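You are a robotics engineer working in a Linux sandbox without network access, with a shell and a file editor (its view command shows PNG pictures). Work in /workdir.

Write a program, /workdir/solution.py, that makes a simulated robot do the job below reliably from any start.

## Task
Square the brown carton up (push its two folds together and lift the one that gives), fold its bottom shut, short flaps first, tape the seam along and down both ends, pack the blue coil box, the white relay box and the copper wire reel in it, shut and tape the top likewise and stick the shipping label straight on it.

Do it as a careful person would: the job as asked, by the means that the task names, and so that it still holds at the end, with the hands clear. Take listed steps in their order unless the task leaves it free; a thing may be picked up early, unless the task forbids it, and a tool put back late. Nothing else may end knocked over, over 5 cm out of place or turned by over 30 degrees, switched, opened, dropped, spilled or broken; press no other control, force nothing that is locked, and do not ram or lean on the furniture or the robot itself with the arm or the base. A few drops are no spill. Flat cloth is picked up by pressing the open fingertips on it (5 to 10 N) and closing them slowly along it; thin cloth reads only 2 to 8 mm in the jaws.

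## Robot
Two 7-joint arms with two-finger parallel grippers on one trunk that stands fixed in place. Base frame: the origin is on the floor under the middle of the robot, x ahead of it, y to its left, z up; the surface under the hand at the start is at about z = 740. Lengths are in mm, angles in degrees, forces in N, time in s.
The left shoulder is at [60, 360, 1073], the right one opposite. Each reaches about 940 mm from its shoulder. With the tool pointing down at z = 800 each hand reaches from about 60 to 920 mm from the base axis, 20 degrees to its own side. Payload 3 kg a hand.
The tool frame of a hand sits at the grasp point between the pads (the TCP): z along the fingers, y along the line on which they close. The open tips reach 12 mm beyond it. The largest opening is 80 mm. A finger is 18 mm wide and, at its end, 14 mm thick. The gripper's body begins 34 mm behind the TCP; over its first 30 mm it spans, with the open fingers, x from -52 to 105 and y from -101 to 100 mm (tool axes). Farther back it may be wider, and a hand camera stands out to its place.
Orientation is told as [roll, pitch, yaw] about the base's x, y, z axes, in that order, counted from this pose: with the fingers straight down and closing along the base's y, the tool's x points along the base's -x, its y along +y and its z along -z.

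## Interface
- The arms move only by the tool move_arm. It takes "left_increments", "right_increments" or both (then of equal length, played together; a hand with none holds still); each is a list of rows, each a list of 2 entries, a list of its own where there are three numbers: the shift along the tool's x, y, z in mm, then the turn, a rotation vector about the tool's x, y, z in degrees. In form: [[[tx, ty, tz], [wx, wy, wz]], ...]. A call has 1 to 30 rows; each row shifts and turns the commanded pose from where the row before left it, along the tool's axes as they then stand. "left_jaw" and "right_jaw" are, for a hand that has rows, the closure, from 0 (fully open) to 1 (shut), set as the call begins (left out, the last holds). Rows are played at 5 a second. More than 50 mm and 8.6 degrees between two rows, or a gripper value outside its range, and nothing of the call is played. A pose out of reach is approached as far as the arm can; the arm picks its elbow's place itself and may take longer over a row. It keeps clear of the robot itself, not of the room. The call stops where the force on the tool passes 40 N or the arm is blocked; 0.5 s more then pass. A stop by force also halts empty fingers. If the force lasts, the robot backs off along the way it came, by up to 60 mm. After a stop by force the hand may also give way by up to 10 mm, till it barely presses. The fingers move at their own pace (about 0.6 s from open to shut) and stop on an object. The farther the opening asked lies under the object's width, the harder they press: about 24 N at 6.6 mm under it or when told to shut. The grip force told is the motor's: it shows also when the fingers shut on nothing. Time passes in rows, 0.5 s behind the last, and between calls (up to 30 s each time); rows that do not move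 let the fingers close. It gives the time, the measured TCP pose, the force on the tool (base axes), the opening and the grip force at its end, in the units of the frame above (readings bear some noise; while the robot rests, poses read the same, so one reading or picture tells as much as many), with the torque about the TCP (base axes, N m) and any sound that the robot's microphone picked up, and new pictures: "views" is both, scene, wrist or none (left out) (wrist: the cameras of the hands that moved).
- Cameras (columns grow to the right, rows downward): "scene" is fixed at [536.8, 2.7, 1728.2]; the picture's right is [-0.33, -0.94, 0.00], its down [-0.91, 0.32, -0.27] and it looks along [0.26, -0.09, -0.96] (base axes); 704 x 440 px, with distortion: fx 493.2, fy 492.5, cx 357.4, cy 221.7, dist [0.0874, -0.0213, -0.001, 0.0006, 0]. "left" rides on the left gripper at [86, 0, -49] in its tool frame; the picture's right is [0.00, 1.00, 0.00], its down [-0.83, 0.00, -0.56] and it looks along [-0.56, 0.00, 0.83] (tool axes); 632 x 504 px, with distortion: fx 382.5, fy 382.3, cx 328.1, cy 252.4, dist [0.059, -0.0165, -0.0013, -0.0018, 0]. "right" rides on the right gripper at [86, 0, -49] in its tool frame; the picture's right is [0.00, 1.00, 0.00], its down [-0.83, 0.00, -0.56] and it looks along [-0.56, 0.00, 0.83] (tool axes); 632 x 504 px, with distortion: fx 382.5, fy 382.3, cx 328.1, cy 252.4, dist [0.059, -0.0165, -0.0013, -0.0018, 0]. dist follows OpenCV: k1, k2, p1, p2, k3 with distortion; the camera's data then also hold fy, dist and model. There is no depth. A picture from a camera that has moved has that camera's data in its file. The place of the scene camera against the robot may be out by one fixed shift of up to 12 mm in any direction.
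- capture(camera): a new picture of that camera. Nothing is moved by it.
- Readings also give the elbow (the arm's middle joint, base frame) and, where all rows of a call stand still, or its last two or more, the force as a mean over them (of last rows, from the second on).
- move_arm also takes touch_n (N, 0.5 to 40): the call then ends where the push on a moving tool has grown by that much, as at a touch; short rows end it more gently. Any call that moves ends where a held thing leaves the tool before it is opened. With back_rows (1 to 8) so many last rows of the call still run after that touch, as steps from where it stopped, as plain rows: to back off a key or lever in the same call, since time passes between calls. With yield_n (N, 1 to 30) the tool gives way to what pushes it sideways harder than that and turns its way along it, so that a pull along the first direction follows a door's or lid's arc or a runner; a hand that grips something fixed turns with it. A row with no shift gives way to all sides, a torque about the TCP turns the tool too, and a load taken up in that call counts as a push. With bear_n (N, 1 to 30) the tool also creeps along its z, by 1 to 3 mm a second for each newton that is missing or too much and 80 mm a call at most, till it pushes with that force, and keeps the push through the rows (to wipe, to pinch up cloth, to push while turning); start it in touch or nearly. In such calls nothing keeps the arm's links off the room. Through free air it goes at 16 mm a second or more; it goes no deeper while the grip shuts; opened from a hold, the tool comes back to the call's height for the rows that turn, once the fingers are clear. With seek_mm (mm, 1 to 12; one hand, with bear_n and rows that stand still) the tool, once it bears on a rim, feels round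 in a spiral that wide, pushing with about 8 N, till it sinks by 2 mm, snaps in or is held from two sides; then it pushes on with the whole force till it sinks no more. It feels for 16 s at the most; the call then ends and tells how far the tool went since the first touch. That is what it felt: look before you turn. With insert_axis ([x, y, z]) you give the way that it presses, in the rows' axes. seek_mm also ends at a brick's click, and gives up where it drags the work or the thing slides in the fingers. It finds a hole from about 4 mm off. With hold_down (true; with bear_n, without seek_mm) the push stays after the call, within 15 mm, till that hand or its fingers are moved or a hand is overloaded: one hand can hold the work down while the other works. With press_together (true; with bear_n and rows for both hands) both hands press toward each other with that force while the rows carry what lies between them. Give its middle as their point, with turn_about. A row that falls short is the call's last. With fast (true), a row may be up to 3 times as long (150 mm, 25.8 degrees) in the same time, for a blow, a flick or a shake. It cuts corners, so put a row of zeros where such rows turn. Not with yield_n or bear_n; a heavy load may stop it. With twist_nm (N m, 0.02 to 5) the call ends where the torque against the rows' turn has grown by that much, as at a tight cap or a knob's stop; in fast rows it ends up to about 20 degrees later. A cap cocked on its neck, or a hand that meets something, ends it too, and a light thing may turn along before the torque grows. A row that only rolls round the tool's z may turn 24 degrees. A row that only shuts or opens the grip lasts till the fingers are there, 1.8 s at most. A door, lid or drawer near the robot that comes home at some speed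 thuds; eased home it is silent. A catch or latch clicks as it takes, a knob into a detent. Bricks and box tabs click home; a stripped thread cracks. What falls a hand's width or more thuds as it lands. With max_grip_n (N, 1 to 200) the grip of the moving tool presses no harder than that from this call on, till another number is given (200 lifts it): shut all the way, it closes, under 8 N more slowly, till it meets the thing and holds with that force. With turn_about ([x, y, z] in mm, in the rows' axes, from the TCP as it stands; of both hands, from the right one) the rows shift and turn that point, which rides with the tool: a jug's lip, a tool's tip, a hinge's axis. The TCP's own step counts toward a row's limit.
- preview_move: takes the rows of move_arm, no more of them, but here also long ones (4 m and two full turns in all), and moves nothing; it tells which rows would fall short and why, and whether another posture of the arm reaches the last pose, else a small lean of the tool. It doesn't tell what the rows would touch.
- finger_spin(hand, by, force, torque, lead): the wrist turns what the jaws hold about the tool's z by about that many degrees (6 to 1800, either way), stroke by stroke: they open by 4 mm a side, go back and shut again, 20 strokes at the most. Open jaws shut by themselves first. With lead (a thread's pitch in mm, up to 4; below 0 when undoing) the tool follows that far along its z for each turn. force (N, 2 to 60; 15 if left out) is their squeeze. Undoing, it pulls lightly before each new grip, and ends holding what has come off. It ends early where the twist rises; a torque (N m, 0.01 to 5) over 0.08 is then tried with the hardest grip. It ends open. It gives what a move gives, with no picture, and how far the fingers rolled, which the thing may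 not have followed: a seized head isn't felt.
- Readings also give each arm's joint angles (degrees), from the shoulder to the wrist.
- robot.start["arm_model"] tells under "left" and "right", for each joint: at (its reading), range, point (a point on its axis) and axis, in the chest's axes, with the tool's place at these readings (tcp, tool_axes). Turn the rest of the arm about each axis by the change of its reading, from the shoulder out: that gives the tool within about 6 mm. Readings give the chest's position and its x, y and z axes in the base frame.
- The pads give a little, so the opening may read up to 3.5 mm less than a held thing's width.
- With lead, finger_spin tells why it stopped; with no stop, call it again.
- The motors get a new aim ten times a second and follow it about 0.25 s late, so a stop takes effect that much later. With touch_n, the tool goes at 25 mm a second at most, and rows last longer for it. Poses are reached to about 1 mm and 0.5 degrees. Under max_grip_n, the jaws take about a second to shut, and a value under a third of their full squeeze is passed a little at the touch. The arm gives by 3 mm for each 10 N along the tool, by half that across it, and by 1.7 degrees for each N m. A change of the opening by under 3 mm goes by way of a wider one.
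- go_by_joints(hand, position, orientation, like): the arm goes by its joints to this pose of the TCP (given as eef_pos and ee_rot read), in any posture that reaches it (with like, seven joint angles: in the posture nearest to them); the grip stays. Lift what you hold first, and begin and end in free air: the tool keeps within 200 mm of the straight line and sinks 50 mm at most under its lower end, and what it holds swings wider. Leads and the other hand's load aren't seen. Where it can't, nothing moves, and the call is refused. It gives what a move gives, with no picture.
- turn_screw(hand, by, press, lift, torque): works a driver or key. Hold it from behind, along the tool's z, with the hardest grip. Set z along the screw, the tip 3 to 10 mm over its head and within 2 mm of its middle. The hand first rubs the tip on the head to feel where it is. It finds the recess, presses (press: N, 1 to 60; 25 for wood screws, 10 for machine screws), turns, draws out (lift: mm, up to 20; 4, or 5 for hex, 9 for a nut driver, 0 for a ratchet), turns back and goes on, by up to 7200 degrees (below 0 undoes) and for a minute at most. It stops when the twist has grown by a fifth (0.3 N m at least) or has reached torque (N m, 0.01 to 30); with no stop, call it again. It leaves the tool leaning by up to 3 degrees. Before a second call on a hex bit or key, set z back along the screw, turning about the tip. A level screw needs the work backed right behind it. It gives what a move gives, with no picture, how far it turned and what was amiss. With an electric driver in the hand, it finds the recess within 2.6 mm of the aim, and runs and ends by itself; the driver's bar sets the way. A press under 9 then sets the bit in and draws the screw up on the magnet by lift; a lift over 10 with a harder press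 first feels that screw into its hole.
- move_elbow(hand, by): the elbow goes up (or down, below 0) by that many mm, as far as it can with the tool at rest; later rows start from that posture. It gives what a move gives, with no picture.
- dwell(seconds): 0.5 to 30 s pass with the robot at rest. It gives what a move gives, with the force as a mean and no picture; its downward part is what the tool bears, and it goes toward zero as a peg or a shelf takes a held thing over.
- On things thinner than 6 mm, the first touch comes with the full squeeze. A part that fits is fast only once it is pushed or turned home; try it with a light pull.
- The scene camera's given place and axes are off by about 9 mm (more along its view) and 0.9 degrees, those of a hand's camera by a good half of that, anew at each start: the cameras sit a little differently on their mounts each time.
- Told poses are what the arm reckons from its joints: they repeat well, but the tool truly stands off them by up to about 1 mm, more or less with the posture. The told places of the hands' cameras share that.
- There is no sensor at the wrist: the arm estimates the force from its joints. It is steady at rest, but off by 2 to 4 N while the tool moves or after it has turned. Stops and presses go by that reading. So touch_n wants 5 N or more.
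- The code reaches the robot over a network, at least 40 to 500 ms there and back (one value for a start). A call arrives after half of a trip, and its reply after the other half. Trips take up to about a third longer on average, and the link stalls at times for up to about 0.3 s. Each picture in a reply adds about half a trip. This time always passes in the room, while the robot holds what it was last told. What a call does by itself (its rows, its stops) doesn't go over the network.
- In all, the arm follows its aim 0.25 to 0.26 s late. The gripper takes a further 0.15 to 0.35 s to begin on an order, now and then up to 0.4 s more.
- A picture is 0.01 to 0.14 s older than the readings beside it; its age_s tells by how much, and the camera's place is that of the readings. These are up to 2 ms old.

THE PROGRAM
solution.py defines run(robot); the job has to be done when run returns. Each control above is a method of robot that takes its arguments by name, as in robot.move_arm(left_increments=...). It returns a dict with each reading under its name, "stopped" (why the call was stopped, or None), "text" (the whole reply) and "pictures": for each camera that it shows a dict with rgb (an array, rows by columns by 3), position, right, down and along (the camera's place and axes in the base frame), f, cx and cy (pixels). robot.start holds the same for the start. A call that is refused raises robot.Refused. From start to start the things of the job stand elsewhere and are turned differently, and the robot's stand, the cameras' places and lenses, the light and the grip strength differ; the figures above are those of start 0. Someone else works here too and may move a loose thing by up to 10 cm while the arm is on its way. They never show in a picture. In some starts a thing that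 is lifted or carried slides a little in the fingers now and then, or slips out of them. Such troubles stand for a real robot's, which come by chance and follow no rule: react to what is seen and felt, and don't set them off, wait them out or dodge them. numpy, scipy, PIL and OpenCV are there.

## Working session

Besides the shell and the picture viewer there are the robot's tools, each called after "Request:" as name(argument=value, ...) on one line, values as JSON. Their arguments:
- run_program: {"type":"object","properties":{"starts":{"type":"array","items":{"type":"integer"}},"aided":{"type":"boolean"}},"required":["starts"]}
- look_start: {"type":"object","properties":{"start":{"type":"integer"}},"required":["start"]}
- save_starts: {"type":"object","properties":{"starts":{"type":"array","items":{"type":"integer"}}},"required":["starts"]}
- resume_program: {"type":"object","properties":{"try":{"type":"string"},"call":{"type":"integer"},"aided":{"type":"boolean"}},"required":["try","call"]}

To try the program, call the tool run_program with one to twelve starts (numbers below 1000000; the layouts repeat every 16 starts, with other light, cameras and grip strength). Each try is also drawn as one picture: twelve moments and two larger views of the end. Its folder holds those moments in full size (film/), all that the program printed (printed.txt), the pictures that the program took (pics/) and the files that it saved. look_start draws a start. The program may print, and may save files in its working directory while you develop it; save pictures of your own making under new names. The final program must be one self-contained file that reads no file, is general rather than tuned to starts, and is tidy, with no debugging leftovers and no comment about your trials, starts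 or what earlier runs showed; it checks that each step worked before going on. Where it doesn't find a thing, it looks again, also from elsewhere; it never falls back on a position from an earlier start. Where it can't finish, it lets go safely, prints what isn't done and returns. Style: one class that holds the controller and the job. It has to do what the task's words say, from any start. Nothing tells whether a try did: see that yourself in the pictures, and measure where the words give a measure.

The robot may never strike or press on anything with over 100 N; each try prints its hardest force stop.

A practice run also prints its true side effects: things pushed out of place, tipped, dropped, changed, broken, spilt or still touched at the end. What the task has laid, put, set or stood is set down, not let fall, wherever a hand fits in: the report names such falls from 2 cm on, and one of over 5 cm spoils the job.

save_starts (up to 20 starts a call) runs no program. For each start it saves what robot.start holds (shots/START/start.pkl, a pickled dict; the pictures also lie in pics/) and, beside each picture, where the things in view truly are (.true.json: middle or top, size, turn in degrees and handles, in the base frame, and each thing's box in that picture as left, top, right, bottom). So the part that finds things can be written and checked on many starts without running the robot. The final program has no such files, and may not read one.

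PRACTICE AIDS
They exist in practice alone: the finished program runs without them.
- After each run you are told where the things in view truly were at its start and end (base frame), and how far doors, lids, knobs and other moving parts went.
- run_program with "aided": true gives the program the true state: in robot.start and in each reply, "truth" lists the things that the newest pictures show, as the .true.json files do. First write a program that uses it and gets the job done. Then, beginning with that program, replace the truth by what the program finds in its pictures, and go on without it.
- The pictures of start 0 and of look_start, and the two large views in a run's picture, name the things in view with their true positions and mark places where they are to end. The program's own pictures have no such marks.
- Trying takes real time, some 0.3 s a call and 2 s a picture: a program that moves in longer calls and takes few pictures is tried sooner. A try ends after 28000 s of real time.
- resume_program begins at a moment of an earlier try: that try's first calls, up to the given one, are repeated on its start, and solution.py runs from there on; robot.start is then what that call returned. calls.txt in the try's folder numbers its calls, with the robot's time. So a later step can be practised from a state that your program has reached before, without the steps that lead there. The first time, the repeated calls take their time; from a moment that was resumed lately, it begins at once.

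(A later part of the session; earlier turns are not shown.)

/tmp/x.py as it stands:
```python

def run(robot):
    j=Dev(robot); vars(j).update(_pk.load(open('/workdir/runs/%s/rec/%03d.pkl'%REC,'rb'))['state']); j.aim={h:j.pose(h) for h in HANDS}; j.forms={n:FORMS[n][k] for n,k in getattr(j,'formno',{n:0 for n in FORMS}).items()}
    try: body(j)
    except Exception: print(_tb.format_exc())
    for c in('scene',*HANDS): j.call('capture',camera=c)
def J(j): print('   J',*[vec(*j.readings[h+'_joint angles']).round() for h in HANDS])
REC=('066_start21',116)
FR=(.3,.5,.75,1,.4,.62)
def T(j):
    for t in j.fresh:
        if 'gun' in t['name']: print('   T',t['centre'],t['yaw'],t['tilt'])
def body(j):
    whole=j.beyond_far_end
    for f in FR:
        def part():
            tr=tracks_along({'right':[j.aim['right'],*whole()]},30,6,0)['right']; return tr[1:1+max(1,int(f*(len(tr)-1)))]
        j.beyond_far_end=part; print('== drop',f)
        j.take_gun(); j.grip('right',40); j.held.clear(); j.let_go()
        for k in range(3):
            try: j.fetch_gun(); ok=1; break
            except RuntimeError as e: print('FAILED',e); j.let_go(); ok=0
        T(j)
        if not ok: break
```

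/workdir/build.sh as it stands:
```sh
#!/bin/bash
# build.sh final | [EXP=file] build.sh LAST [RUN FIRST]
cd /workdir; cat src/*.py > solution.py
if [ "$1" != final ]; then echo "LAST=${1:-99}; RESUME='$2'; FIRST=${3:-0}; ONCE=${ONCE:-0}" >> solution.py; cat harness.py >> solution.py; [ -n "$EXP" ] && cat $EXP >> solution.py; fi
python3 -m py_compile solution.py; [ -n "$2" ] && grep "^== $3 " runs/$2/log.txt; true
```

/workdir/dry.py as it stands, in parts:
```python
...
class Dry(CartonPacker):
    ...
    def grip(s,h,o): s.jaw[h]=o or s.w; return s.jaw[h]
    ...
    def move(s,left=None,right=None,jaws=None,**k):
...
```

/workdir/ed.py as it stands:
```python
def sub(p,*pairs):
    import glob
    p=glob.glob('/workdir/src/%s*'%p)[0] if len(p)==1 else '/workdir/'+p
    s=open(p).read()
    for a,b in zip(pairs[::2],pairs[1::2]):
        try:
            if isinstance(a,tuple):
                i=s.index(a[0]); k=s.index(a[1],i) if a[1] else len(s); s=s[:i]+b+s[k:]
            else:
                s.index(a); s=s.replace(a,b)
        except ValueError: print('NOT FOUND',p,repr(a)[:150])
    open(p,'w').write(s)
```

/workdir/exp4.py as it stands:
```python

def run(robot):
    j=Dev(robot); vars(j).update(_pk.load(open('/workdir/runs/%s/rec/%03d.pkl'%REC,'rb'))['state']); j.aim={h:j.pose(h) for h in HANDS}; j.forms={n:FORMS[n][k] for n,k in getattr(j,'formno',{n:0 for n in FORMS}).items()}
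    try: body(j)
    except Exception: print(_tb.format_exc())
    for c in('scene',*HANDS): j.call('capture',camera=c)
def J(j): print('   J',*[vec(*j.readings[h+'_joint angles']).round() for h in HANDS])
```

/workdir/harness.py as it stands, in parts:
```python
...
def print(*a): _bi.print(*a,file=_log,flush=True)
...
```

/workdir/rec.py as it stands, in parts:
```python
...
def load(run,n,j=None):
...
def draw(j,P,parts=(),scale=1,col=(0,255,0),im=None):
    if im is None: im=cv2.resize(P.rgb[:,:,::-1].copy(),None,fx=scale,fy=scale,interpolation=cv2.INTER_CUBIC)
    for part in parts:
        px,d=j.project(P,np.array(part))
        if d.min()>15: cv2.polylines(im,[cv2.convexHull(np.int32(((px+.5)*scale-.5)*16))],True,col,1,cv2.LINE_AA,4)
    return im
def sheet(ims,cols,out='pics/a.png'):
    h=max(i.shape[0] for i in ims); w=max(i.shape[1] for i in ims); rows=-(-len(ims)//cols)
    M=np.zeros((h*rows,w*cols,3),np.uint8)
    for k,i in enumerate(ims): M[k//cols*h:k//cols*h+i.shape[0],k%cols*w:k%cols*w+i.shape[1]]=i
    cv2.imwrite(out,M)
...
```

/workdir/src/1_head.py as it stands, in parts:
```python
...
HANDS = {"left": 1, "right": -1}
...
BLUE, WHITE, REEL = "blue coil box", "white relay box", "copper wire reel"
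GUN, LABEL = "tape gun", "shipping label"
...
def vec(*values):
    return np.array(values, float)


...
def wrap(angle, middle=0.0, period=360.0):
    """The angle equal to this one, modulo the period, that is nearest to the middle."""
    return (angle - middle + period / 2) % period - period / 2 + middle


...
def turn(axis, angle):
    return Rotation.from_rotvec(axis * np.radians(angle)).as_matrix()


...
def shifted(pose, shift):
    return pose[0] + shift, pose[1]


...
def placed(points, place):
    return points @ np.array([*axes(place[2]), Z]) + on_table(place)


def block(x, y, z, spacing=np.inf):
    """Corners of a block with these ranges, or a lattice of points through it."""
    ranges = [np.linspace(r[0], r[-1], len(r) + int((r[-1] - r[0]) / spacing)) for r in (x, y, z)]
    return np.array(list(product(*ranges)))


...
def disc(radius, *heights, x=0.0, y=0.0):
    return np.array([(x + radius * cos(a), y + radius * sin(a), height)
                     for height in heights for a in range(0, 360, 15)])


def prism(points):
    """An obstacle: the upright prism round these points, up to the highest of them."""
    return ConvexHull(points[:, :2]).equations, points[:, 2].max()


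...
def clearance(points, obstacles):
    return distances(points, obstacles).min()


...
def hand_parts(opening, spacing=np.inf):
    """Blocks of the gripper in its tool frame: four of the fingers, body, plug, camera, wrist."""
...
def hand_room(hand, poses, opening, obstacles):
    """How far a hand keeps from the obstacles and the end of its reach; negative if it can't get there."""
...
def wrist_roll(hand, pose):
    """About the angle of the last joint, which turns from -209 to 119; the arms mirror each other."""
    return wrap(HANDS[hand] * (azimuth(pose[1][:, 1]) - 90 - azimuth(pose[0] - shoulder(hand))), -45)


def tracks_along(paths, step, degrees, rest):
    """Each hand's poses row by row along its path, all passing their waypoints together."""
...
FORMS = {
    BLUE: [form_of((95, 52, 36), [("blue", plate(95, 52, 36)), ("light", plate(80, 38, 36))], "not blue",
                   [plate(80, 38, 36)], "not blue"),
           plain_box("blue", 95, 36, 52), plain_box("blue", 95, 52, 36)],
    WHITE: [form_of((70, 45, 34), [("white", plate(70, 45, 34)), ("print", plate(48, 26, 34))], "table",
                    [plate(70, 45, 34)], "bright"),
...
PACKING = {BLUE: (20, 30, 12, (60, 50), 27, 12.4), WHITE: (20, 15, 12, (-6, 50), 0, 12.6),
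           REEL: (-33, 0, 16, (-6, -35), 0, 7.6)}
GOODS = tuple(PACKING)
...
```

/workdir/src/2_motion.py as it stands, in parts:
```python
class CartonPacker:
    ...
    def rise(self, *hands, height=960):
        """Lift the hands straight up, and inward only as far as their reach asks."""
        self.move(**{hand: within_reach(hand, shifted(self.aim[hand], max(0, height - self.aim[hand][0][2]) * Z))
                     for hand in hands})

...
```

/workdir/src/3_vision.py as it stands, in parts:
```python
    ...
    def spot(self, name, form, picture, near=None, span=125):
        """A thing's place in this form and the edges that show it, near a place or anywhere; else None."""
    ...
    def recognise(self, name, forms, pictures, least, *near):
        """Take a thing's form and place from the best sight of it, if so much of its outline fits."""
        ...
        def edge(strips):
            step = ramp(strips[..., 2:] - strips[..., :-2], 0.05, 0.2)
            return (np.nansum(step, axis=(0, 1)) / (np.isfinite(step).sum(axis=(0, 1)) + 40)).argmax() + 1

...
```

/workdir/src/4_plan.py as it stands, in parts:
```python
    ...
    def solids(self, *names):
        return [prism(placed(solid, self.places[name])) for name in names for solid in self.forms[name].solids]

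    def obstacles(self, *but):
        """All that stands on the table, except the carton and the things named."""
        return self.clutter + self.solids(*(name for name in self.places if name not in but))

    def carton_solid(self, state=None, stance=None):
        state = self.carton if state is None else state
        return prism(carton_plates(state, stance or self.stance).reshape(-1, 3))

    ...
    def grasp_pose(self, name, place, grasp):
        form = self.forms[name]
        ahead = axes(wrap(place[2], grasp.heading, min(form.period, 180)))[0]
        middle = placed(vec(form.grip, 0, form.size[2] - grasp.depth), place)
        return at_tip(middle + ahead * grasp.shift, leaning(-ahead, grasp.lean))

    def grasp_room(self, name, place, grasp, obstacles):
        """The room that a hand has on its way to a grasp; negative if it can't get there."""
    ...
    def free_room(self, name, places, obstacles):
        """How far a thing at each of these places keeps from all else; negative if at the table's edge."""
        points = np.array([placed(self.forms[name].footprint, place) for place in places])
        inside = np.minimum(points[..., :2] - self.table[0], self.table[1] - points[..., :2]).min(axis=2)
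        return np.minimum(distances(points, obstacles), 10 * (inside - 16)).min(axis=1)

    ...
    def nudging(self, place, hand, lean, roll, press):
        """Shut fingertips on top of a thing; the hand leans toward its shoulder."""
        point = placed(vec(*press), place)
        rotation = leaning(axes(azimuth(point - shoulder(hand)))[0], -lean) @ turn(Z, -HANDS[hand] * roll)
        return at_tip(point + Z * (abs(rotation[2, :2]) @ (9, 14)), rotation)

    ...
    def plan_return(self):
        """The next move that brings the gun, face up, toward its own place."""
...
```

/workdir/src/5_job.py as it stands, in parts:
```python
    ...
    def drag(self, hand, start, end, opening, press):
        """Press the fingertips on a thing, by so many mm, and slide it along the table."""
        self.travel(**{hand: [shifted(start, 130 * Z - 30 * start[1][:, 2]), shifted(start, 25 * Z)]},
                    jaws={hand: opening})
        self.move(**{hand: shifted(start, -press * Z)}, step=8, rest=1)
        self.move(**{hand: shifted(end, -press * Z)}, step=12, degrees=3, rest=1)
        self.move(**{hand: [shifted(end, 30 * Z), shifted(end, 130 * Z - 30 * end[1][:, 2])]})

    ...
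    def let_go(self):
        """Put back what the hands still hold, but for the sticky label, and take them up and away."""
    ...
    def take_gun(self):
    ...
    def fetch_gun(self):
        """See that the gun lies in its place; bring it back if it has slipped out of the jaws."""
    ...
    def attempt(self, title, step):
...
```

```bash
cd /workdir && cat > /tmp/g.py <<'E'
from rec import *
import random
j=load('076_start21',161); rng=np.random.default_rng(1); ok=0; N=30
for k in range(N):
    f=k%2; j.forms[GUN]=FORMS[GUN][f]
    while True:
        p=vec(rng.uniform(600,950),rng.uniform(-700,-280),rng.uniform(-180,180))
        if k==1: p=vec(826.3,-359.9,-104)
        if k==3: p=vec(860,-376,-104)
        if j.free_room(GUN,[p],j.obstacles(GUN)+[j.carton_solid()])[0]>0: break
    j.places[GUN]=p; out=[]; t=time.time()
    try:
        for i in range(5):
            a,spot,*w=j.plan_return()
            out.append('%s%s %s'%(a.__name__,spot.round(),w[0] if a.__name__=='nudge' else (w[0].lean,round(wrap(w[0].heading-j.places[GUN][2])))))
            j.places[GUN]=spot
            if a.__name__=='turn_face_up': j.forms[GUN]=FORMS[GUN][0]
            if j.forms[GUN] is FORMS[GUN][0] and (abs(spot-j.gun_home)<(15,15,8)).all(): ok+=1; break
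    except RuntimeError as e: out.append('FAIL')
    print(f,p.round(),' | '.join(out),'%.0fs'%(time.time()-t))
print(ok,N)
E
./py /tmp/g.py
```

```text
0 [ 779. -301. -128.] nudge[ 733. -339. -128.] ('right', 0, 180, (74, 26, 56)) | shift[ 734. -674.  -33.] (0, -180) | shift[ 734. -674.   12.] (0, 0) 0s
1 [ 826. -360. -104.] nudge[ 819. -399. -104.] ('right', 0, 180, (60, -18, 60)) | FAIL 0s
0 [ 715. -369.  -71.] shift[ 734. -674.   12.] (0, 0) 0s
1 [ 860. -376. -104.] nudge[ 822. -390. -104.] ('right', 0, 180, (60, -18, 60)) | FAIL 0s
0 [ 671. -590.   90.] shift[ 734. -674.   12.] (0, 0) 0s
1 [ 781. -651.   44.] turn_face_up[ 734. -674.   12.] (-15, -180) 0s
0 [ 872. -443.  150.] nudge[ 852. -408.  150.] ('right', 0, 180, (74, 26, 56)) | shift[ 734. -674.   12.] (0, 0) 0s
1 [ 808. -591.  122.] nudge[ 788. -556.  122.] ('right', 0, 180, (60, -18, 60)) | FAIL 0s
0 [ 778. -485.   91.] shift[ 734. -674.   12.] (0, 0) 0s
1 [ 875. -620.  109.] nudge[ 800. -490.  109.] ('right', 20, 180, (60, -18, 60)) | FAIL 1s
0 [ 696. -697.   52.] shift[ 734. -674.   12.] (0, 0) 0s
1 [ 852. -349.  -79.] nudge[ 845. -388.  -79.] ('right', 0, 180, (60, -18, 60)) | FAIL 0s
0 [ 675. -431.  110.] shift[ 734. -674.   12.] (0, 0) 0s
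1 [ 686. -377. -104.] nudge[ 672. -456. -104.] ('right', 0, 180, (60, -18, 60)) | turn_face_up[ 734. -674.   12.] (-15, -180) 0s
0 [ 891. -674.  117.] nudge[ 776. -577.  117.] ('right', 20, 180, (74, 26, 56)) | shift[ 734. -674.   12.] (0, 0) 0s
1 [ 658. -542.  -66.] turn_face_up[ 734. -674.   12.] (-15, -180) 0s
0 [ 904. -435.  112.] nudge[ 828. -462.  112.] ('right', 0, 180, (74, 26, 56)) | shift[ 734. -674.   12.] (0, 0) 0s
1 [ 720. -472. -109.] turn_face_up[ 734. -674.   12.] (-15, -180) 0s
0 [ 844. -646.  -45.] shift[ 734. -674.  -33.] (-15, -180) | shift[ 734. -674.   12.] (0, 0) 0s
1 [ 747. -421.  -16.] turn_face_up[ 734. -674.   12.] (-15, -180) 0s
0 [ 728. -512.  -48.] shift[ 734. -674.   12.] (0, 0) 0s
1 [ 638. -615.  -78.] turn_face_up[ 734. -674.   12.] (-15, -180) 0s
0 [ 710. -569.   28.] shift[ 734. -674.   12.] (0, 0) 0s
1 [ 866. -449.  150.] nudge[ 791. -422.  150.] ('right', 0, 180, (60, -18, 60)) | FAIL 0s
0 [ 841. -490. -152.] shift[ 734. -674.  -33.] (0, -180) | shift[ 734. -674.   12.] (0, 0) 0s
1 [ 771. -611. -132.] nudge[ 725. -572. -132.] ('right', 0, 180, (60, -18, 60)) | turn_face_up[ 734. -674.   12.] (-15, -180) 0s
0 [ 777. -370.  -74.] shift[ 734. -674.   12.] (0, 0) 0s
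1 [ 869. -479. -126.] nudge[ 719. -479. -126.] ('right', 0, 180, (60, -18, 60)) | turn_face_up[ 734. -674.   12.] (-15, -180) 1s
0 [ 896. -648.   84.] nudge[ 782. -551.   84.] ('right', 20, 180, (74, 26, 56)) | shift[ 734. -674.   12.] (0, 0) 0s
1 [ 666. -535.  -97.] turn_face_up[ 734. -674.   12.] (-15, -180) 0s
24 30
```

```bash
cd /workdir && cat > /tmp/e.py <<'E'
from ed import sub
sub('4','''        if name == GUN:
            body = pose[0] + np.vstack(hand_parts(grasp.opening, 18)[4:]) @ pose[1].T
            if clearance(body, [prism(placed(solid, place)) for solid in self.forms[name].solids]) < 2:
                return -1.0
''','',
'''        rated = []
''','''        itself = [prism(placed(solid, place)) for solid in self.forms[name].solids]
        rated = []
''',
'''            room = self.grasp_room(name, place, grasp, obstacles)
            if room > 4:
                roll = wrist_roll(hand, self.grasp_pose(name, place, grasp))
                rated.append((min(room, 15) - abs(lean) / 3 - abs(roll + 45) / 30
''','''            room = self.grasp_room(name, place, grasp, obstacles)
            pose = self.grasp_pose(name, place, grasp)
            if room > 4 and clearance(pose[0] + np.vstack(hand_parts(80, 18)[4:]) @ pose[1].T, itself) > 2:
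                rated.append((min(room, 15) - abs(lean) / 3 - abs(wrist_roll(hand, pose) + 45) / 30
''')
E
./py /tmp/e.py; ./py /tmp/g.py | grep "FAIL\|^[0-9]* 30\|^1"
```

```text
1 [ 826. -360. -104.] nudge[ 819. -399. -104.] ('right', 0, 180, (60, -18, 60)) | turn_face_up[ 734. -674.  -33.] (0, 0) | shift[ 734. -674.   12.] (0, 0) 0s
1 [ 860. -376. -104.] nudge[ 822. -390. -104.] ('right', 0, 180, (60, -18, 60)) | turn_face_up[ 734. -674.  -33.] (0, 0) | shift[ 734. -674.   12.] (0, 0) 0s
1 [ 781. -651.   44.] turn_face_up[ 734. -674.   12.] (-15, -180) 0s
1 [ 808. -591.  122.] nudge[ 788. -556.  122.] ('right', 0, 180, (60, -18, 60)) | turn_face_up[ 734. -674.  -33.] (-15, 0) | shift[ 734. -674.   12.] (0, 0) 0s
1 [ 875. -620.  109.] nudge[ 800. -490.  109.] ('right', 20, 180, (60, -18, 60)) | turn_face_up[ 734. -674.  -33.] (-15, 0) | shift[ 734. -674.   12.] (0, 0) 1s
1 [ 852. -349.  -79.] nudge[ 845. -388.  -79.] ('right', 0, 180, (60, -18, 60)) | turn_face_up[ 734. -674.  -33.] (-15, 0) | shift[ 734. -674.   12.] (0, 0) 0s
1 [ 686. -377. -104.] nudge[ 672. -456. -104.] ('right', 0, 180, (60, -18, 60)) | turn_face_up[ 734. -674.   12.] (-15, -180) 1s
1 [ 658. -542.  -66.] turn_face_up[ 734. -674.   12.] (-15, -180) 0s
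1 [ 720. -472. -109.] turn_face_up[ 734. -674.   12.] (-15, -180) 0s
1 [ 747. -421.  -16.] turn_face_up[ 734. -674.   12.] (-15, -180) 0s
1 [ 638. -615.  -78.] turn_face_up[ 734. -674.   12.] (-15, -180) 0s
1 [ 866. -449.  150.] nudge[ 791. -422.  150.] ('right', 0, 180, (60, -18, 60)) | turn_face_up[ 734. -674.  -33.] (-15, 0) | shift[ 734. -674.   12.] (0, 0) 0s
1 [ 771. -611. -132.] nudge[ 725. -572. -132.] ('right', 0, 180, (60, -18, 60)) | turn_face_up[ 734. -674.   12.] (-15, -180) 0s
1 [ 869. -479. -126.] nudge[ 719. -479. -126.] ('right', 0, 180, (60, -18, 60)) | turn_face_up[ 734. -674.   12.] (-15, -180) 0s
1 [ 666. -535.  -97.] turn_face_up[ 734. -674.   12.] (-15, -180) 0s
30 30
```

```bash
cd /workdir && cat > /tmp/g2.py <<'E'
from rec import *
j=load('076_start21',161)
for name in GOODS:
  for f in FORMS[name]:
    j.forms[name]=f; place=vec(700,100,0); itself=[prism(placed(s,place)) for s in f.solids]
    ne=(f.size[0]/2-20)*(name!=REEL); o=[]
    for lean,shift,depth in [(l,s,14) for l,s in ((0, 0), (-15, 0), (-30, 0), (-35, ne), (-50, 1.25 * ne))]+[PACKING[name][:3]]:
        pose=j.grasp_pose(name,place,NS(lean=lean,shift=shift,depth=depth,heading=0))
        o.append(clearance(pose[0] + np.vstack(hand_parts(80, 18)[4:]) @ pose[1].T, itself))
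    print(name,f.size,vec(*o))
E
./py /tmp/g2.py; sed -i 's/^FR=.*/FR=(.5,.75,1,.4,.62)/' /tmp/x.py; EXP=/tmp/x.py ./build.sh 10
```

```text
blue coil box (95, 52, 36) [32.  22.4 10.3 19.1 22.1  7.3]
blue coil box (95, 36, 52) [32.  22.4 10.3 19.1 22.1  7.3]
blue coil box (95, 52, 36) [32.  22.4 10.3 19.1 22.1  7.3]
white relay box (70, 45, 34) [32.  22.4 14.8 19.1 19.  20.6]
white relay box (70, 34, 45) [32.  22.4 14.8 19.1 19.  20.6]
white relay box (70, 45, 34) [32.  22.4 14.8 19.1 19.  20.6]
copper wire reel (50, 50, 40) [32.  22.4 18.1 14.8 15.6 14.1]
copper wire reel (50, 40, 50) [32.  22.4 18.1 14.8 15.6 14.1]
```

Request:
resume_program(try="066_start21", call=116, aided=true)

```text
start 21: the program ran to its end; ended at 804 s after 100 calls; force stops 2, the hardest at 41 N; side effects: none; picture: runs/077_start21/film.png
truly, at the start (base frame, mm): brown carton middle [799.0, -300.0, 742.0], turned -95.0 degrees; blue coil box middle [705.0, -53.0, 758.0], turned -149.0 degrees; brown carton inside top [755.0, -296.0, 818.0], turned -95.0 degrees; white relay box middle [641.0, 225.0, 757.0], turned 54.0 degrees; copper wire reel middle [701.0, 53.0, 760.0], turned -165.0 degrees; shipping label middle [854.0, 15.0, 815.0], turned -101.0 degrees; brown carton front bottom flap middle [711.0, -292.0, 742.0], turned to 0.0 degrees (shut 90.0, open 0.0); brown carton back bottom flap middle [698.0, -442.0, 751.0], turned to 0.0 degrees (shut 90.0, open 0.0); brown carton left bottom flap middle [718.0, -258.0, 748.0], turned to 0.0 degrees (shut 90.0, open 0.0); brown carton right bottom flap middle [699.0, -477.0, 744.0], turned to -0.0 degrees (shut 90.0, open 0.0); brown carton back wall middle [786.0, -450.0, 751.0], turned to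 178.0 degrees (shut 90.0, open 0.0); brown carton left wall middle [803.0, -265.0, 748.0], turned to 2.0 degrees (shut 90.0, open 0.0); brown carton left top flap middle [887.0, -273.0, 748.0], turned to 0.0 degrees (shut 90.0, open 0.0); brown carton front top flap middle [888.0, -308.0, 742.0], turned to 0.0 degrees (shut 90.0, open 0.0); brown carton back top flap middle [875.0, -457.0, 751.0], turned to 0.0 degrees (shut 90.0, open 0.0); red tape gun middle [762.0, -648.0, 769.0], turned 12.0 degrees
truly, at the end (base frame, mm): brown carton middle [556.0, -125.0, 866.0], turned -52.0 degrees; blue coil box middle [705.0, 167.0, 758.0], turned 150.0 degrees; brown carton inside top [616.0, -77.0, 911.0], turned -52.0 degrees; white relay box middle [601.0, 295.0, 757.0], turned 90.0 degrees; copper wire reel middle [600.0, 191.0, 760.0], turned -165.0 degrees; shipping label middle [854.0, 15.0, 815.0], turned -101.0 degrees
truly, parts that move: brown carton front bottom flap turns from 90 (shut) to 0 (open) degrees: 0 at the start, 0 to 90.3 on the way, 45.8 at the end; brown carton back bottom flap turns from 90 (shut) to 0 (open) degrees: 0 at the start, 0 to 90.3 on the way, 47.5 at the end; brown carton left bottom flap turns from 90 (shut) to 0 (open) degrees: 0 at the start, 0 to 90 on the way, 88.6 at the end; brown carton right bottom flap turns from 90 (shut) to 0 (open) degrees: -0 at the start, -0 to 90 on the way, 88.6 at the end; brown carton back wall turns from 90 (shut) to 0 (open) degrees: 178 at the start, 92.5 to 178 on the way, 92.5 at the end; brown carton left wall turns from 90 (shut) to 0 (open) degrees: 2 at the start, 2 to 87.5 on the way, 87.5 at the end; brown carton left top flap turns from 90 (shut) to 0 (open) degrees: 0 at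 the start, 0 to 0 on the way, 0 at the end; brown carton front top flap turns from 90 (shut) to 0 (open) degrees: 0 at the start, 0 to 1.2 on the way, 1 at the end
```

```bash
cd /workdir && ./gl 077_start21 | grep -v "drag r\|None err" | tail -70
```

```text
== drop 0.5
      spot tape gun 1 scene [ 857.8 -396.1 -116. ] sc0.85 sh0.78  
      spot tape gun 1 scene [ 755.8 -495.6 -124.5] sc0.87 sh0.78 err [ 0.5 -4.9  0.5] 
      spot tape gun 1 scene [ 755.8 -495.6 -124.5] sc0.87 sh0.78 err [ 0.5 -4.9  0.5] 
143 457.6 turn_face_up r[ 679 -685 1077] e2.0 F[-1  1 -4] w22.1 T0.12 el1308  
144 461.2 turn_face_up r[ 787 -663 1068] e1.8 F[  0   0 -11] w22.1 T0.09 el1306  
145 467.9 turn_face_up r[ 640 -693  770] e2.3 F[0 2 0] w22.1 T0.12 el1232  
      spot tape gun 0 scene [ 737.1 -670.4   10.1] sc0.72 sh0.88  
      spot tape gun 1 scene [ 732.2 -652.6   31.9] sc0.55 sh0.43  
== drop 0.75
FAILED right hand out of reach, approached as far as the arm can
FAILED stopped in row 11 (right hand): the force on the tool passed its limit at 41 N (the readings are from after the stop); the 
FAILED the tape gun isn't seen
```

```bash
cd /workdir && sed -n '/drop 0.75/,$p' runs/077_start21/log.txt | cut -c1-200 | grep -v "None err None"; ls runs/077_start21/rec | tr '\n' ' '
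```

```text
== drop 0.75
149 482.8 body>take_gun r[ 562 -500 1049] e2.3 F[ 0  0 -5] w45.0  
150 485.7 body>take_gun>pick r[ 738 -671  883] e1.7 F[ 1  2 -4] w60.0  PIC
      spot tape gun 0 right [ 740.1 -673.9   11.1] sc0.85 sh0.73 err [ 2.1 -0.8  0.1] 
151 488.1 body>take_gun>pick r[ 741 -675  814] e1.6 F[-1  3 -4] w60.0  
152 490.9 body>take_gun>pick r[ 741 -674  769] e1.4 F[ 2 -2  2] w60.0  
153 493.4 body>take_gun>pick>grip r[ 741 -674  769] e1.3 F[ 1 -1  2] w22.1  
154 495.7 body>take_gun>rise r[ 741 -675  969] e1.6 F[ 0  0 -4] w22.1 T-0.07 el1245  
155 501.1 body>take_gun r[ 741 -370 1107] e1.8 F[ 0  3 -8] w21.9 T0.43 el1329  PIC
      !inhand tape gun [-34.4  16.9  -1. ] [59.1 -0.8 -0.8]
156 503.5 body>grip r[ 741 -371 1107] e2.1 F[ 1  3 -7] w39.9 T0.41 el1330 thud 
157 504.6 body>let_go>rise l[ 370  540 1050] e0.5 F[-1 -1 -1] w43.9  
158 505.8 body>let_go>rise r[ 742 -371 1126] e2.7 F[ 4  2 -5] w39.9  
161 520.0 body>fetch_gun>find>park l[ 370  539 1030] e1.1 F[-1  0  1] w43.9 r[ 369 -539 1030] e1.2 F[ 2 -2 -1] w39.9  PIC
162 527.3 body>fetch_gun>find l[ 569  199 1080] e1.7 F[-4  2  0] w80.0  PIC
163 530.8 body>fetch_gun>find>park l[ 370  539 1030] e0.9 F[-2 -1  1] w80.0  PIC
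164 533.4 body>fetch_gun>find r[ 570 -479 1080] e1.1 F[ 1 -2 -1] w80.0  PIC
      spot tape gun 1 right [ 959.2 -456.2  101.7] sc0.62 sh0.51 err [ 40.3  11.9 -26.3] 
165 541.2 body>fetch_gun>find>park r[ 369 -540 1030] e0.8 F[ 0 -1 -2] w80.0  PIC
166 544.6 body>fetch_gun>find r[ 570 -199 1079] e1.2 F[ 0 -2 -2] w80.0  PIC
167 552.0 body>fetch_gun>find>park r[ 369 -539 1030] e1.1 F[ 0 -1 -4] w80.0  PIC
168 555.0 body>fetch_gun>find l[ 569  318 1080] e2.4 F[-1 -1 -1] w80.0  PIC
169 558.9 body>fetch_gun>find>park l[ 370  539 1030] e1.2 F[-2  1  1] w80.0  PIC
170 561.7 body>fetch_gun>find r[ 570 -559 1080] e0.8 F[ 1 -1  1] w80.0  PIC
171 569.8 body>fetch_gun>find>park r[ 369 -539 1030] e1.1 F[ 1  0 -3] w80.0  PIC
      spot tape gun 1 right [ 959.2 -456.2  101.7] sc0.62 sh0.51 err None 
172 595.7 body>fetch_gun r[ 808 -466 1012] e0.5 F[ 0 -3  1] w80.0  PIC
      spot tape gun 1 right [ 943.7 -451.5  109. ] sc0.49 sh0.44 err [ 24.8  16.6 -19. ] 
173 599.0 body>fetch_gun>nudge>park l[ 370  539 1030] e1.0 F[-2  0 -1] w80.0  PIC
174 603.4 body>fetch_gun>nudge>drag r[ 956 -484  819] e1.2 F[ 0 -6  3] w4.0 LIM2=92  
175 605.3 body>fetch_gun>nudge>drag r[ 954 -485  813] e22.2 F[-5 -2 24] w1.2 LIM2=92  
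FAILED right hand out of reach, approached as far as the arm can
176 607.2 body>let_go>rise l[ 370  539 1049] e1.7 F[-1  0  0] w80.0  
177 610.3 body>let_go>grip r[ 958 -488  825] e13.4 F[ 0 -4 16] w37.0 LIM2=92  
178 612.4 body>let_go>rise r[ 954 -483  983] e17.3 F[ 2 -4  1] w39.9  
180 619.8 body>fetch_gun>find>park l[ 370  538 1030] e1.5 F[-1  0  1] w80.0 r[ 370 -539 1030] e1.3 F[ 2 -1 -1] w39.9  PIC
181 627.4 body>fetch_gun>find l[ 569  198 1080] e2.3 F[-2  1  2] w80.0  PIC
182 630.9 body>fetch_gun>find>park l[ 369  539 1030] e0.9 F[-2  0  0] w80.0  PIC
183 633.5 body>fetch_gun>find r[ 570 -479 1079] e1.4 F[ 0 -1  0] w80.0  PIC
      spot tape gun 1 right [ 954.9 -427.3  103.1] sc0.53 sh0.56 err [ 40.1  24.3 -28.9] 
184 641.3 body>fetch_gun>find>park r[ 370 -539 1030] e1.4 F[ 1 -1  0] w80.0  PIC
185 644.8 body>fetch_gun>find r[ 571 -199 1079] e1.7 F[ 1 -2  0] w80.0  PIC
186 651.8 body>fetch_gun>find>park r[ 369 -538 1030] e1.7 F[ 1 -2 -1] w80.0  PIC
187 654.9 body>fetch_gun>find l[ 569  318 1080] e2.5 F[1 0 1] w80.0  PIC
188 658.1 body>fetch_gun>find>park l[ 370  539 1030] e0.7 F[-3 -1  1] w80.0  PIC
189 660.8 body>fetch_gun>find r[ 570 -558 1080] e1.9 F[ 1 -2  2] w80.0  PIC
190 669.3 body>fetch_gun>find>park r[ 370 -539 1030] e1.4 F[ 2  1 -2] w80.0  PIC
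      spot tape gun 1 right [ 954.9 -427.3  103.1] sc0.53 sh0.56 err None 
191 691.5 body>fetch_gun r[ 808 -443 1010] e2.1 F[ 0 -3 -1] w80.0  PIC
192 694.0 body>fetch_gun>nudge>park l[ 370  539 1030] e1.0 F[-1  2 -1] w80.0  PIC
193 698.4 body>fetch_gun>nudge>drag r[ 952 -456  818] e1.8 F[ 0 -6  4] w3.8  
194 700.3 body>fetch_gun>nudge>drag r[ 957 -456  814] e24.0 F[-12  -4  35] w0.4  
196 708.0 body>fetch_gun>nudge>drag r[ 810 -332  813] e25.2 F[ 0 -7  7] w0.0   STOP stopped in row 11 (right hand): the force on the tool passed its limit at 41 N (the readings are fro
196 708.0 body>fetch_gun>nudge>drag r[ 810 -332  813] e25.2 F[ 0 -7  7] w0.0   STOP stopped in row 11 (right hand): the force on the tool passed its limit at 41 N (the readings are fro
FAILED stopped in row 11 (right hand): the force on the tool passed its limit at 41 N (the readings are from after the stop); the commanded pose is now the measured one
197 709.0 body>let_go>rise l[ 370  539 1050] e1.1 F[-2  0  1] w80.0  
198 712.5 body>let_go>grip r[ 814 -332  827] e14.0 F[ 4 -6 16] w36.1  
199 714.6 body>let_go>rise r[ 810 -332  998] e1.9 F[ 1 -4  1] w40.0  
201 720.9 body>fetch_gun>find>park l[ 370  539 1031] e1.5 F[-2  0  0] w80.0 r[ 370 -541 1032] e2.4 F[ 0 -2 -1] w40.0  PIC
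202 730.7 body>fetch_gun>find l[ 569  198 1079] e2.4 F[-2  2 -1] w80.0  PIC
203 734.3 body>fetch_gun>find>park l[ 370  539 1030] e1.1 F[-2  0  0] w80.0  PIC
204 736.8 body>fetch_gun>find r[ 570 -480 1080] e0.7 F[0 0 0] w80.0  PIC
205 746.2 body>fetch_gun>find>park r[ 370 -541 1031] e1.8 F[ 2 -2 -1] w80.0  PIC
206 749.6 body>fetch_gun>find r[ 570 -200 1082] e1.8 F[ 1 -1  0] w80.0  PIC
207 756.9 body>fetch_gun>find>park r[ 370 -541 1031] e2.0 F[ 0 -2 -2] w80.0  PIC
208 759.9 body>fetch_gun>find l[ 569  318 1079] e2.6 F[1 0 0] w80.0  PIC
209 763.0 body>fetch_gun>find>park l[ 369  540 1030] e0.8 F[-2  0  0] w80.0  PIC
210 765.8 body>fetch_gun>find r[ 571 -560 1080] e1.1 F[ 1 -3 -1] w80.0  PIC
211 774.0 body>fetch_gun>find>park r[ 371 -541 1032] e2.4 F[ 0 -1 -1] w80.0  PIC
FAILED the tape gun isn't seen
212 800.3 body>let_go>rise l[ 369  540 1050] e1.0 F[-1  1  1] w80.0  
213 801.4 body>let_go>rise r[ 370 -541 1052] e2.2 F[ 1 -2 -1] w80.0  
118.pkl 123.pkl 128.pkl 129.pkl 130.pkl 136.pkl 137.pkl 148.pkl 150.pkl 155.pkl 161.pkl 162.pkl 163.pkl 164.pkl 165.pkl 166.pkl 167.pkl 168.pkl 169.pkl 170.pkl 171.pkl 172.pkl 173.pkl 180.pkl 181.pkl 182.pkl 183.pkl 184.pkl 185.pkl 186.pkl 187.pkl 188.pkl 189.pkl 190.pkl 191.pkl 192.pkl 201.pkl 202.pkl 203.pkl 204.pkl 205.pkl 206.pkl 207.pkl 208.pkl 209.pkl 210.pkl 211.pkl 214.pkl 215.pkl 216.pkl 
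```

```bash
cd /workdir && ./py rec.py 077_start21 2 1 161:scene 164:right 172:right 201:scene
```

```text
(no output)
```

View /workdir/pics/a.png

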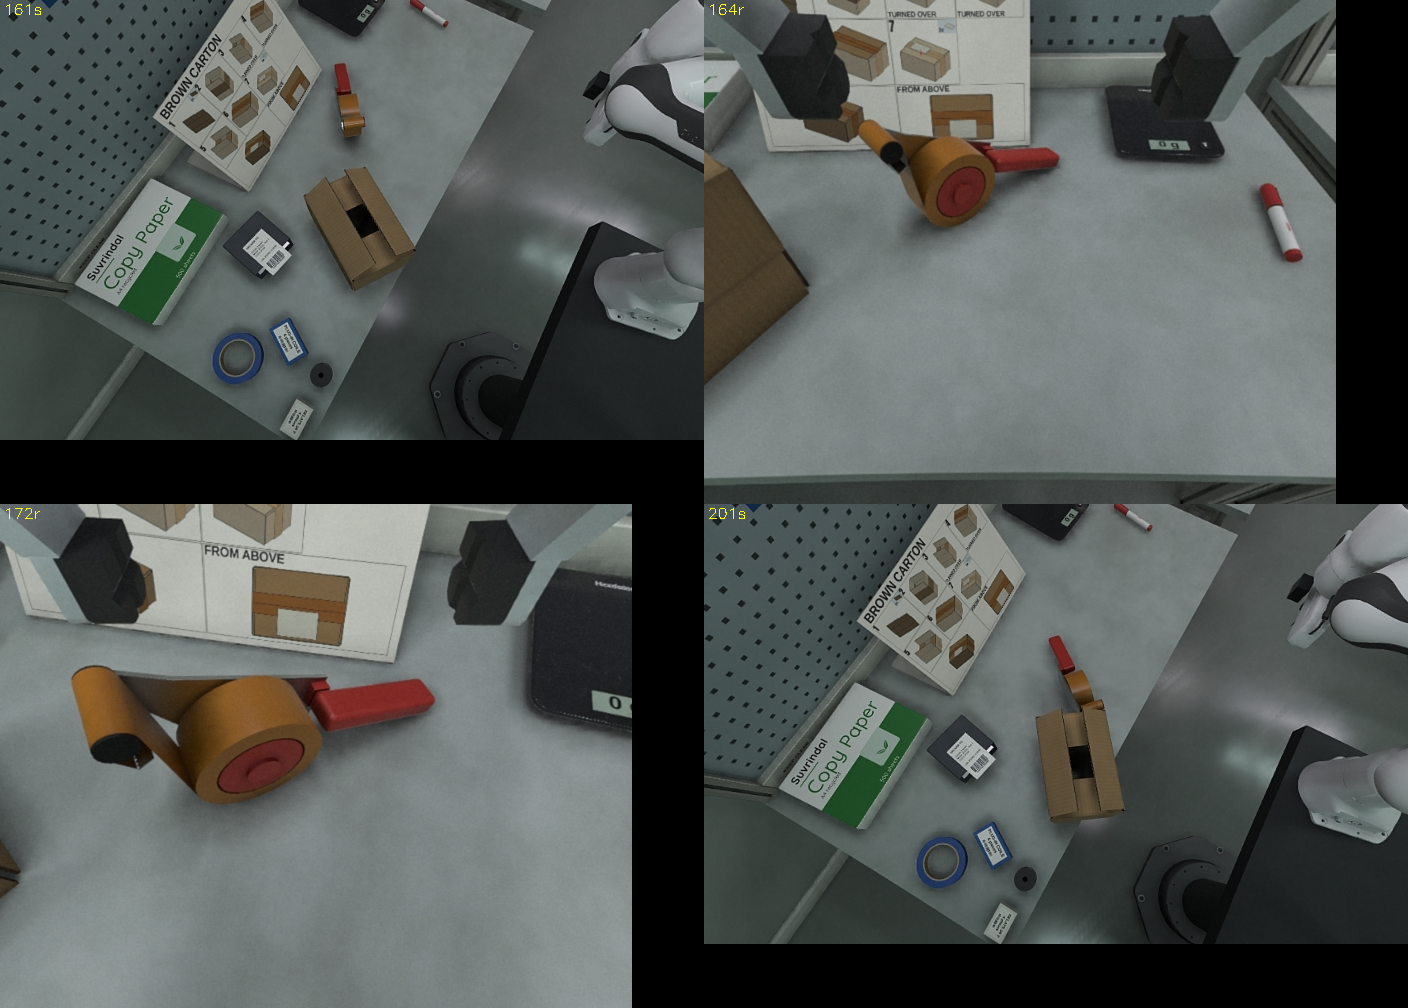

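```bash
cd /workdir && grep -H "left the tool" runs/0[3-7]*/log.txt | awk '!s[$1 $2]++' | sed 's/runs.//;s/log.txt://;s/STOP.*//' | cut -c1-170
```

```text
051_start4/ 21  81.1 make_room>arrange>shift_good>set_down>rise r[ 739 -107  871] e1.0 F[-1  0  1] w0.0 T-0.08 el1215   
051_start4/Trying to make room: stopped in row 3 (right hand): the held thing left the tool; the commanded pose is now the measured one
058_start2/ 11  50.9 make_room>arrange>shift_good>set_down l[675  59 874] e227.5 F[ 0 -1  1] w0.0   
058_start2/Trying to make room: stopped in row 3 (left hand): the held thing left the tool; the commanded pose is now the measured one
058_start2/206 569.6 pack>rise l[777 144 941] e0.6 F[1 1 1] w0.0 thud  
058_start2/FAILED pack the copper wire reel stopped in row 5 (left hand): the held thing left the tool; the commanded pose is now the measured one
059_start1/202 572.2 pack>rise l[672 274 942] e0.6 F[ 1 -1 -1] w0.0   
059_start1/FAILED pack the white relay box stopped in row 5 (left hand): the held thing left the tool; the commanded pose is now the measured one
059_start1/237 652.9 pack l[684  84 941] e273.2 F[ 0  0 -2] w0.0 thud  
059_start11/240 621.2 pack>rise l[676 349 941] e0.9 F[-1 -2 -2] w0.0   
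059_start11/FAILED pack the copper wire reel stopped in row 5 (left hand): the held thing left the tool; the commanded pose is now the measured one
059_start12/125 346.8 seal>put_gun_back r[ 783 -446 1037] e58.2 F[-1  1 -3] w0.0 thud  
059_start12/FAILED shut and tape the bottom stopped in row 30 (right hand): the held thing left the tool; the commanded pose is now the measured one
060_start20/ 21  85.1 make_room>arrange>shift>set_down>rise r[ 740 -109  871] e0.3 F[ 0  1 -2] w0.0   
060_start20/Trying to make room: stopped in row 3 (right hand): the held thing left the tool; the commanded pose is now the measured one
060_start20/212 595.6 pack l[692  90 941] e209.8 F[0 0 0] w0.0 thud  
060_start20/FAILED pack the white relay box stopped in row 8 (left hand): the held thing left the tool; the commanded pose is now the measured one
060_start22/259 749.9 seal>put_gun_back r[ 748 -520 1016] e93.4 F[1 0 2] w0.0   
060_start22/FAILED shut and tape the top stopped in row 3 (right hand): the held thing left the tool; the commanded pose is now the measured one
060_start24/258 729.4 let_go>put_gun_back r[ 738 -207 1111] e413.0 F[ 2 -4  3] w0.0   
060_start24/Taking the right hand away: stopped in row 7 (right hand): the held thing left the tool; the commanded pose is now the measured one
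060_start25/190 566.8 pack l[706  26 941] e222.0 F[ 1  1 -2] w0.0 thud  
060_start25/FAILED pack the copper wire reel stopped in row 17 (left hand): the held thing left the tool; the commanded pose is now the measured one
066_start30/ 91 275.0 seal>take_gun r[ 766 -431 1041] e275.4 F[ 0  0 -1] w0.0 thud PIC 
066_start30/FAILED shut and tape the bottom stopped in row 12 (right hand): the held thing left the tool; the commanded pose is now the measured one
066_start30/124 349.8 seal>take_gun r[ 769 -448 1029] e304.8 F[-1  0  0] w0.0  PIC 
066_start33/109 313.9 seal>take_gun r[ 753 -417 1074] e226.8 F[1 2 0] w0.0 thud PIC 
066_start33/FAILED shut and tape the bottom stopped in row 16 (right hand): the held thing left the tool; the commanded pose is now the measured one
066_start36/216 596.5 pack l[709 140 942] e255.6 F[0 1 3] w0.0 thud  
066_start36/FAILED pack the white relay box stopped in row 3 (left hand): the held thing left the tool; the commanded pose is now the measured one
066_start39/237 659.5 seal>take_gun r[ 735 -562  971] e362.5 F[ 0  0 -2] w0.0  PIC 
066_start39/FAILED shut and tape the top stopped in row 1 (right hand): the held thing left the tool; the commanded pose is now the measured one
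072_start21/ 18  62.5 body>flip>go l[ 556 -189 1024] e8.3 F[ 3 -1 -2] w80.0 r[ 708 -565 1003] e2.5 F[-4  0  6] w19.3 T-0.12 el1350  PIC 
072_start21/RuntimeError: stopped in row 8 (right hand): the held thing left the tool; the commanded pose is now the measured one
```

```bash
cd /workdir && cat > /tmp/e.py <<'E'
from ed import sub
sub('1','''def form_of(size, zones, margin, parts, feature, solids=None, period=180, grip=0, presses=None):''',
'''def form_of(size, zones, margin, parts, feature, solids=None, period=180, grip=0, presses=None, facing=0):''',
'''    `feature`. `solids` are obstacles, and `presses` are spots on it to slide it by.
''','''    `feature`. `solids` are obstacles, and `presses` are spots on it to slide it by. A thing that
    stands on edge is `facing` to its left (1) or right (-1).
''',
'''presses=presses or [(0, 0, size[2])])
''','''presses=presses or [(0, 0, size[2])], facing=facing)
''',
'''# The forms of each thing''','''def gun_on_edge(facing, pitch):
    """The gun standing on edge, with its handle rising from the table at this pitch."""
    def stood(points):
        return (points + vec(116, -10 * facing, 0)) @ turn(X, 90 * facing) @ turn(Y, pitch) - 116 * X

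    roll, roller = stood(disc(50, -24, 24, x=74, y=26.5)), stood(disc(14, -26, 26, x=178, y=-36))
    handle, hub = stood(block((-116, -2), (-10, 10), (-13, 13))), stood(disc(38, 26, x=74, y=26.5))
    return form_of((40, 26, 30), [("card", roll), ("card", roller), ("any", hub), ("red", handle)], "not red",
                   [handle], "red", [handle, np.vstack([roll, roller])], period=360, facing=facing)


# The forms of each thing''',
'''                  presses=[(60, -18, 60), (-30, 0, 36), (-90, 0, 30)])],''','''                  presses=[(60, -18, 60), (-30, 0, 36), (-90, 0, 30)]),
          gun_on_edge(1, 21), gun_on_edge(-1, 7.5)],''')
E
./py /tmp/e.py; sed -n 87,128p src/3_vision.py; cat > /tmp/g3.py <<'E'
from rec import *
ims=[]
for run,n,c in (('077_start21',161,'scene'),('077_start21',164,'right'),('077_start21',172,'right'),('077_start21',201,'scene'),('077_start21',148,'scene'),('077_start21',128,'scene'),('076_start21',160,'scene'),('076_start21',161,'right')):
    j=load(run,n); P=j.pictures[c]; o=[]; best=None
    for k,f in enumerate(FORMS[GUN]):
        t=time.time(); r=j.spot(GUN,f,P)
        if r:
            o.append('%d %s sc%.2f sh%.2f'%(k,r.place.round(),r.score,r.share))
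            if not best or r.score+r.share>best.score+best.share: best=r
    print(run,n,c,' | '.join(o),'%.1f'%(time.time()-t))
    if len(ims)<4: ims.append(draw(j,P,[placed(z,best.place) for _,z in best.form.zones] if best else []))
sheet(ims,2)
E
./py /tmp/g3.py
```

```text
    def search(self, zones, margin, middle, span, yaws, pictures, cell, taken=()):
        """The place near the middle where a painted shape best fits the pictures, and its score.

        `zones(place)` gives the shape as a list of (tone, convex parts). It can't stand
        within the obstacles that are `taken`.
        """
        corners = np.vstack([part for _, parts in zones(vec(*middle, 0)) for part in parts])
        level = vec(*middle, np.median(corners[:, 2]))
        radius = int((np.linalg.norm(corners - level, axis=1).max() * 1.15 + 14) / cell)
        shifts = np.int32(np.broadcast_to(span, 2) / cell)
        views = [self.top_view(picture, level, shifts + radius, cell) for picture in pictures]
        free = distances(level_grid(vec(*middle, TABLE), shifts, cell), taken) > 12
        best = (0.0, vec(*middle, yaws[0]))
        if any(sum((tones[tone] * seen).sum() for tones, seen in views) * cell ** 2 < 100
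               for tone, _ in zones(best[1])):
            return best
        for yaw in yaws:
            shape = zones(vec(*middle, yaw))
            names = [margin] + [tone for tone, _ in shape]
            match, sight = np.zeros((2, len(names), *(2 * shifts + 1)), np.float32)
            for picture, (tones, seen) in zip(pictures, views):
                eye = self.camera_pose(picture)[0]
                canvas = np.zeros((2 * radius + 1,) * 2, np.uint8)
                for index, (_, parts) in enumerate(shape, 2):
                    for part in parts:
                        flat = eye + (part - eye) * (eye[2] - level[2]) / (eye[2] - part[:, 2:])
                        hull = np.int32(((flat - level)[:, 1::-1] / cell + radius) * 16)
                        cv2.fillConvexPoly(canvas, cv2.convexHull(hull), index, shift=4)
                distance = cv2.distanceTransform(np.uint8(canvas == 0), cv2.DIST_L2, 3)
                canvas[(distance > 0) & (distance * cell < 14)] = 1
                for index, name in enumerate(names):
                    zone = np.float32(canvas == index + 1)
                    zone /= max(zone.sum(), 1)
                    match[index] += cv2.matchTemplate(tones[name] * seen, zone, cv2.TM_CCORR)
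                    sight[index] += cv2.matchTemplate(seen, zone, cv2.TM_CCORR)
            match, sight = (layers[np.array(names) != "any"] for layers in (match, sight))
            score = np.prod((match + 0.01) / (sight + 0.03), axis=0) * (sight.min(axis=0) > 0.45) * free
            peak = np.unravel_index(score.argmax(), score.shape)
            if score[peak] > best[0]:
                best = (float(score[peak]), vec(*(middle + (peak - shifts) * cell), yaw))
        return best

077_start21 161 scene 2 [ 912. -460.  129.] sc0.70 sh0.68 3.1
077_start21 164 right 1 [ 959. -456.  102.] sc0.62 sh0.51 | 2 [ 909. -484.  141.] sc0.54 sh0.47 4.0
077_start21 172 right 2 [ 915. -463.  128.] sc0.61 sh0.74 | 3 [ 944. -451.  109.] sc0.42 sh0.44 3.5
077_start21 201 scene 2 [ 758. -306.  142.] sc0.29 sh0.70 3.6
077_start21 148 scene 0 [ 737. -670.   10.] sc0.72 sh0.88 | 1 [ 732. -653.   32.] sc0.55 sh0.43 | 2 [ 719. -639.   43.] sc0.31 sh0.52 2.6
077_start21 128 scene 1 [ 858. -396. -116.] sc0.85 sh0.78 3.1
076_start21 160 scene 1 [ 827. -366. -102.] sc0.73 sh0.78 3.3
076_start21 161 right 1 [ 826. -360. -104.] sc0.73 sh0.57 2.0
```

```bash
cd /workdir && cat > /tmp/e.py <<'E'
from ed import sub
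sub('1','[handle, np.vstack([roll, roller])], period=360','[handle, roll, roller], period=360')
sub('4','''    def plan_return(self):
        """The next move that brings the gun, face up, toward its own place."""
        start, obstacles = self.places[GUN], self.obstacles(GUN) + [self.carton_solid()]
''','''    def plan_topple(self, start, obstacles):
        """A hand and its stroke that push the gun off its edge; face up, if there is room for that."""
        def room(side):
            return min(10, clearance(placed(block((20, 160), (-150 * side, -30 * side), (0,)), start), obstacles))

        facing = self.forms[GUN].facing
        for side, lean, hand, roll in product(sorted((facing, -facing), key=room, reverse=True),
                                              (0, 20, 35), HANDS, range(0, 360, 30)):
            stroke = [self.nudging(start, hand, lean, roll, (67, side * y, 72)) for y in (62, -8)]
            if min(hand_room(hand, stroke, 4, obstacles), hand_room(hand, stroke[:1], 4, self.solids(GUN))) > 4:
                return hand, stroke
        raise RuntimeError("the gun can't be reached where it stands")

    def plan_return(self):
        """The next move that brings the gun, face up, toward its own place."""
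        start, obstacles = self.places[GUN], self.obstacles(GUN) + [self.carton_solid()]
        if self.forms[GUN].facing:
            return self.topple, *self.plan_topple(start, obstacles)
''')
sub('5','''        self.move(**{hand: shifted(start, -press * Z)}, step=8, rest=1)
''','''        self.move(**{hand: shifted(start, -press * Z)}, step=8, rest=1)
        if self.pose(hand)[0][2] > start[0][2] + 8:
            raise RuntimeError("the fingers met something too soon")
''',
'''    def arrange(self''','''    def topple(self, name, hand, stroke):
        """Push over a thing that stands on edge."""
        self.drag(hand, *stroke, 4, 0)
        self.rise(hand)

    def arrange(self''',
'''self.recognise(GUN, [self.forms[GUN]], [self.pictures["right"]], 0.6, self.places[GUN], 20)''',
'''self.recognise(GUN, FORMS[GUN], [self.pictures["right"]], 0.55, self.places[GUN], 50)''')
E
./py /tmp/e.py; sed -i 's/f=k%2;/f=2+k%2;/; s/^            out.append(.%s%s %s.*/            out.append(str((spot,w[0][0][0].round(),w[0][1][0].round()))); break/' /tmp/g.py;  ./py /tmp/g.py | cut -c1-120 | grep -c FAIL;  sed -i 's/^FR=.*/FR=(.5,.75,1,.4,.62)/' /tmp/x.py; EXP=/tmp/x.py ./build.sh 10; grep -n "^== drop\|^ *148\|^149" runs/077_start21/log.txt | cut -c1-100; sed -n '155,160p' runs/077_start21/calls.txt | cut -c1-150; tail -3 runs/077_start21/calls.txt | cut -c1-150
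```

```text
2
1:== drop 0.5
42:148 475.5 body>fetch_gun>find>park l[ 371  540 1030] e0.7 F[-1 -2  0] w43.9 r[ 372 -540 1029] e1.
45:== drop 0.75
46:149 482.8 body>take_gun r[ 562 -500 1049] e2.3 F[ 0  0 -5] w45.0  
155 501.1 s move_arm
156 503.5 s move_arm
157 504.6 s move_arm
158 505.8 s move_arm
159 512.2 s go_by_joints
160 515.1 s go_by_joints
214 801.8 s capture
215 802.6 s capture
216 803.2 s capture
```

```bash
cd /workdir && cat exp4.py > /tmp/x.py; cat >> /tmp/x.py <<'E'
REC=('077_start21',155)
FR=(0,1,.4,.62)
def T(j):
    for t in j.fresh:
        if 'gun' in t['name']: print('   T',t['centre'],t['yaw'],t['tilt'])
def body(j):
    whole=j.beyond_far_end; j.held.clear(); j.n=160
    for f in FR:
        def part():
            tr=tracks_along({'right':[j.aim['right'],*whole()]},30,6,0)['right']; return tr[1:1+max(1,int(f*(len(tr)-1)))]
        j.beyond_far_end=part; print('== drop',f)
        if f: j.take_gun(); j.grip('right',40); j.held.clear(); j.let_go()
        for k in range(3):
            try: j.fetch_gun(); ok=1; break
            except RuntimeError as e: print('FAILED',e); j.let_go(); ok=0
        T(j)
        if not ok: return
    del j.beyond_far_end; j.attempt('seal',j.seal)
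E
EXP=/tmp/x.py ./build.sh 10
```

```text
(no output)
```

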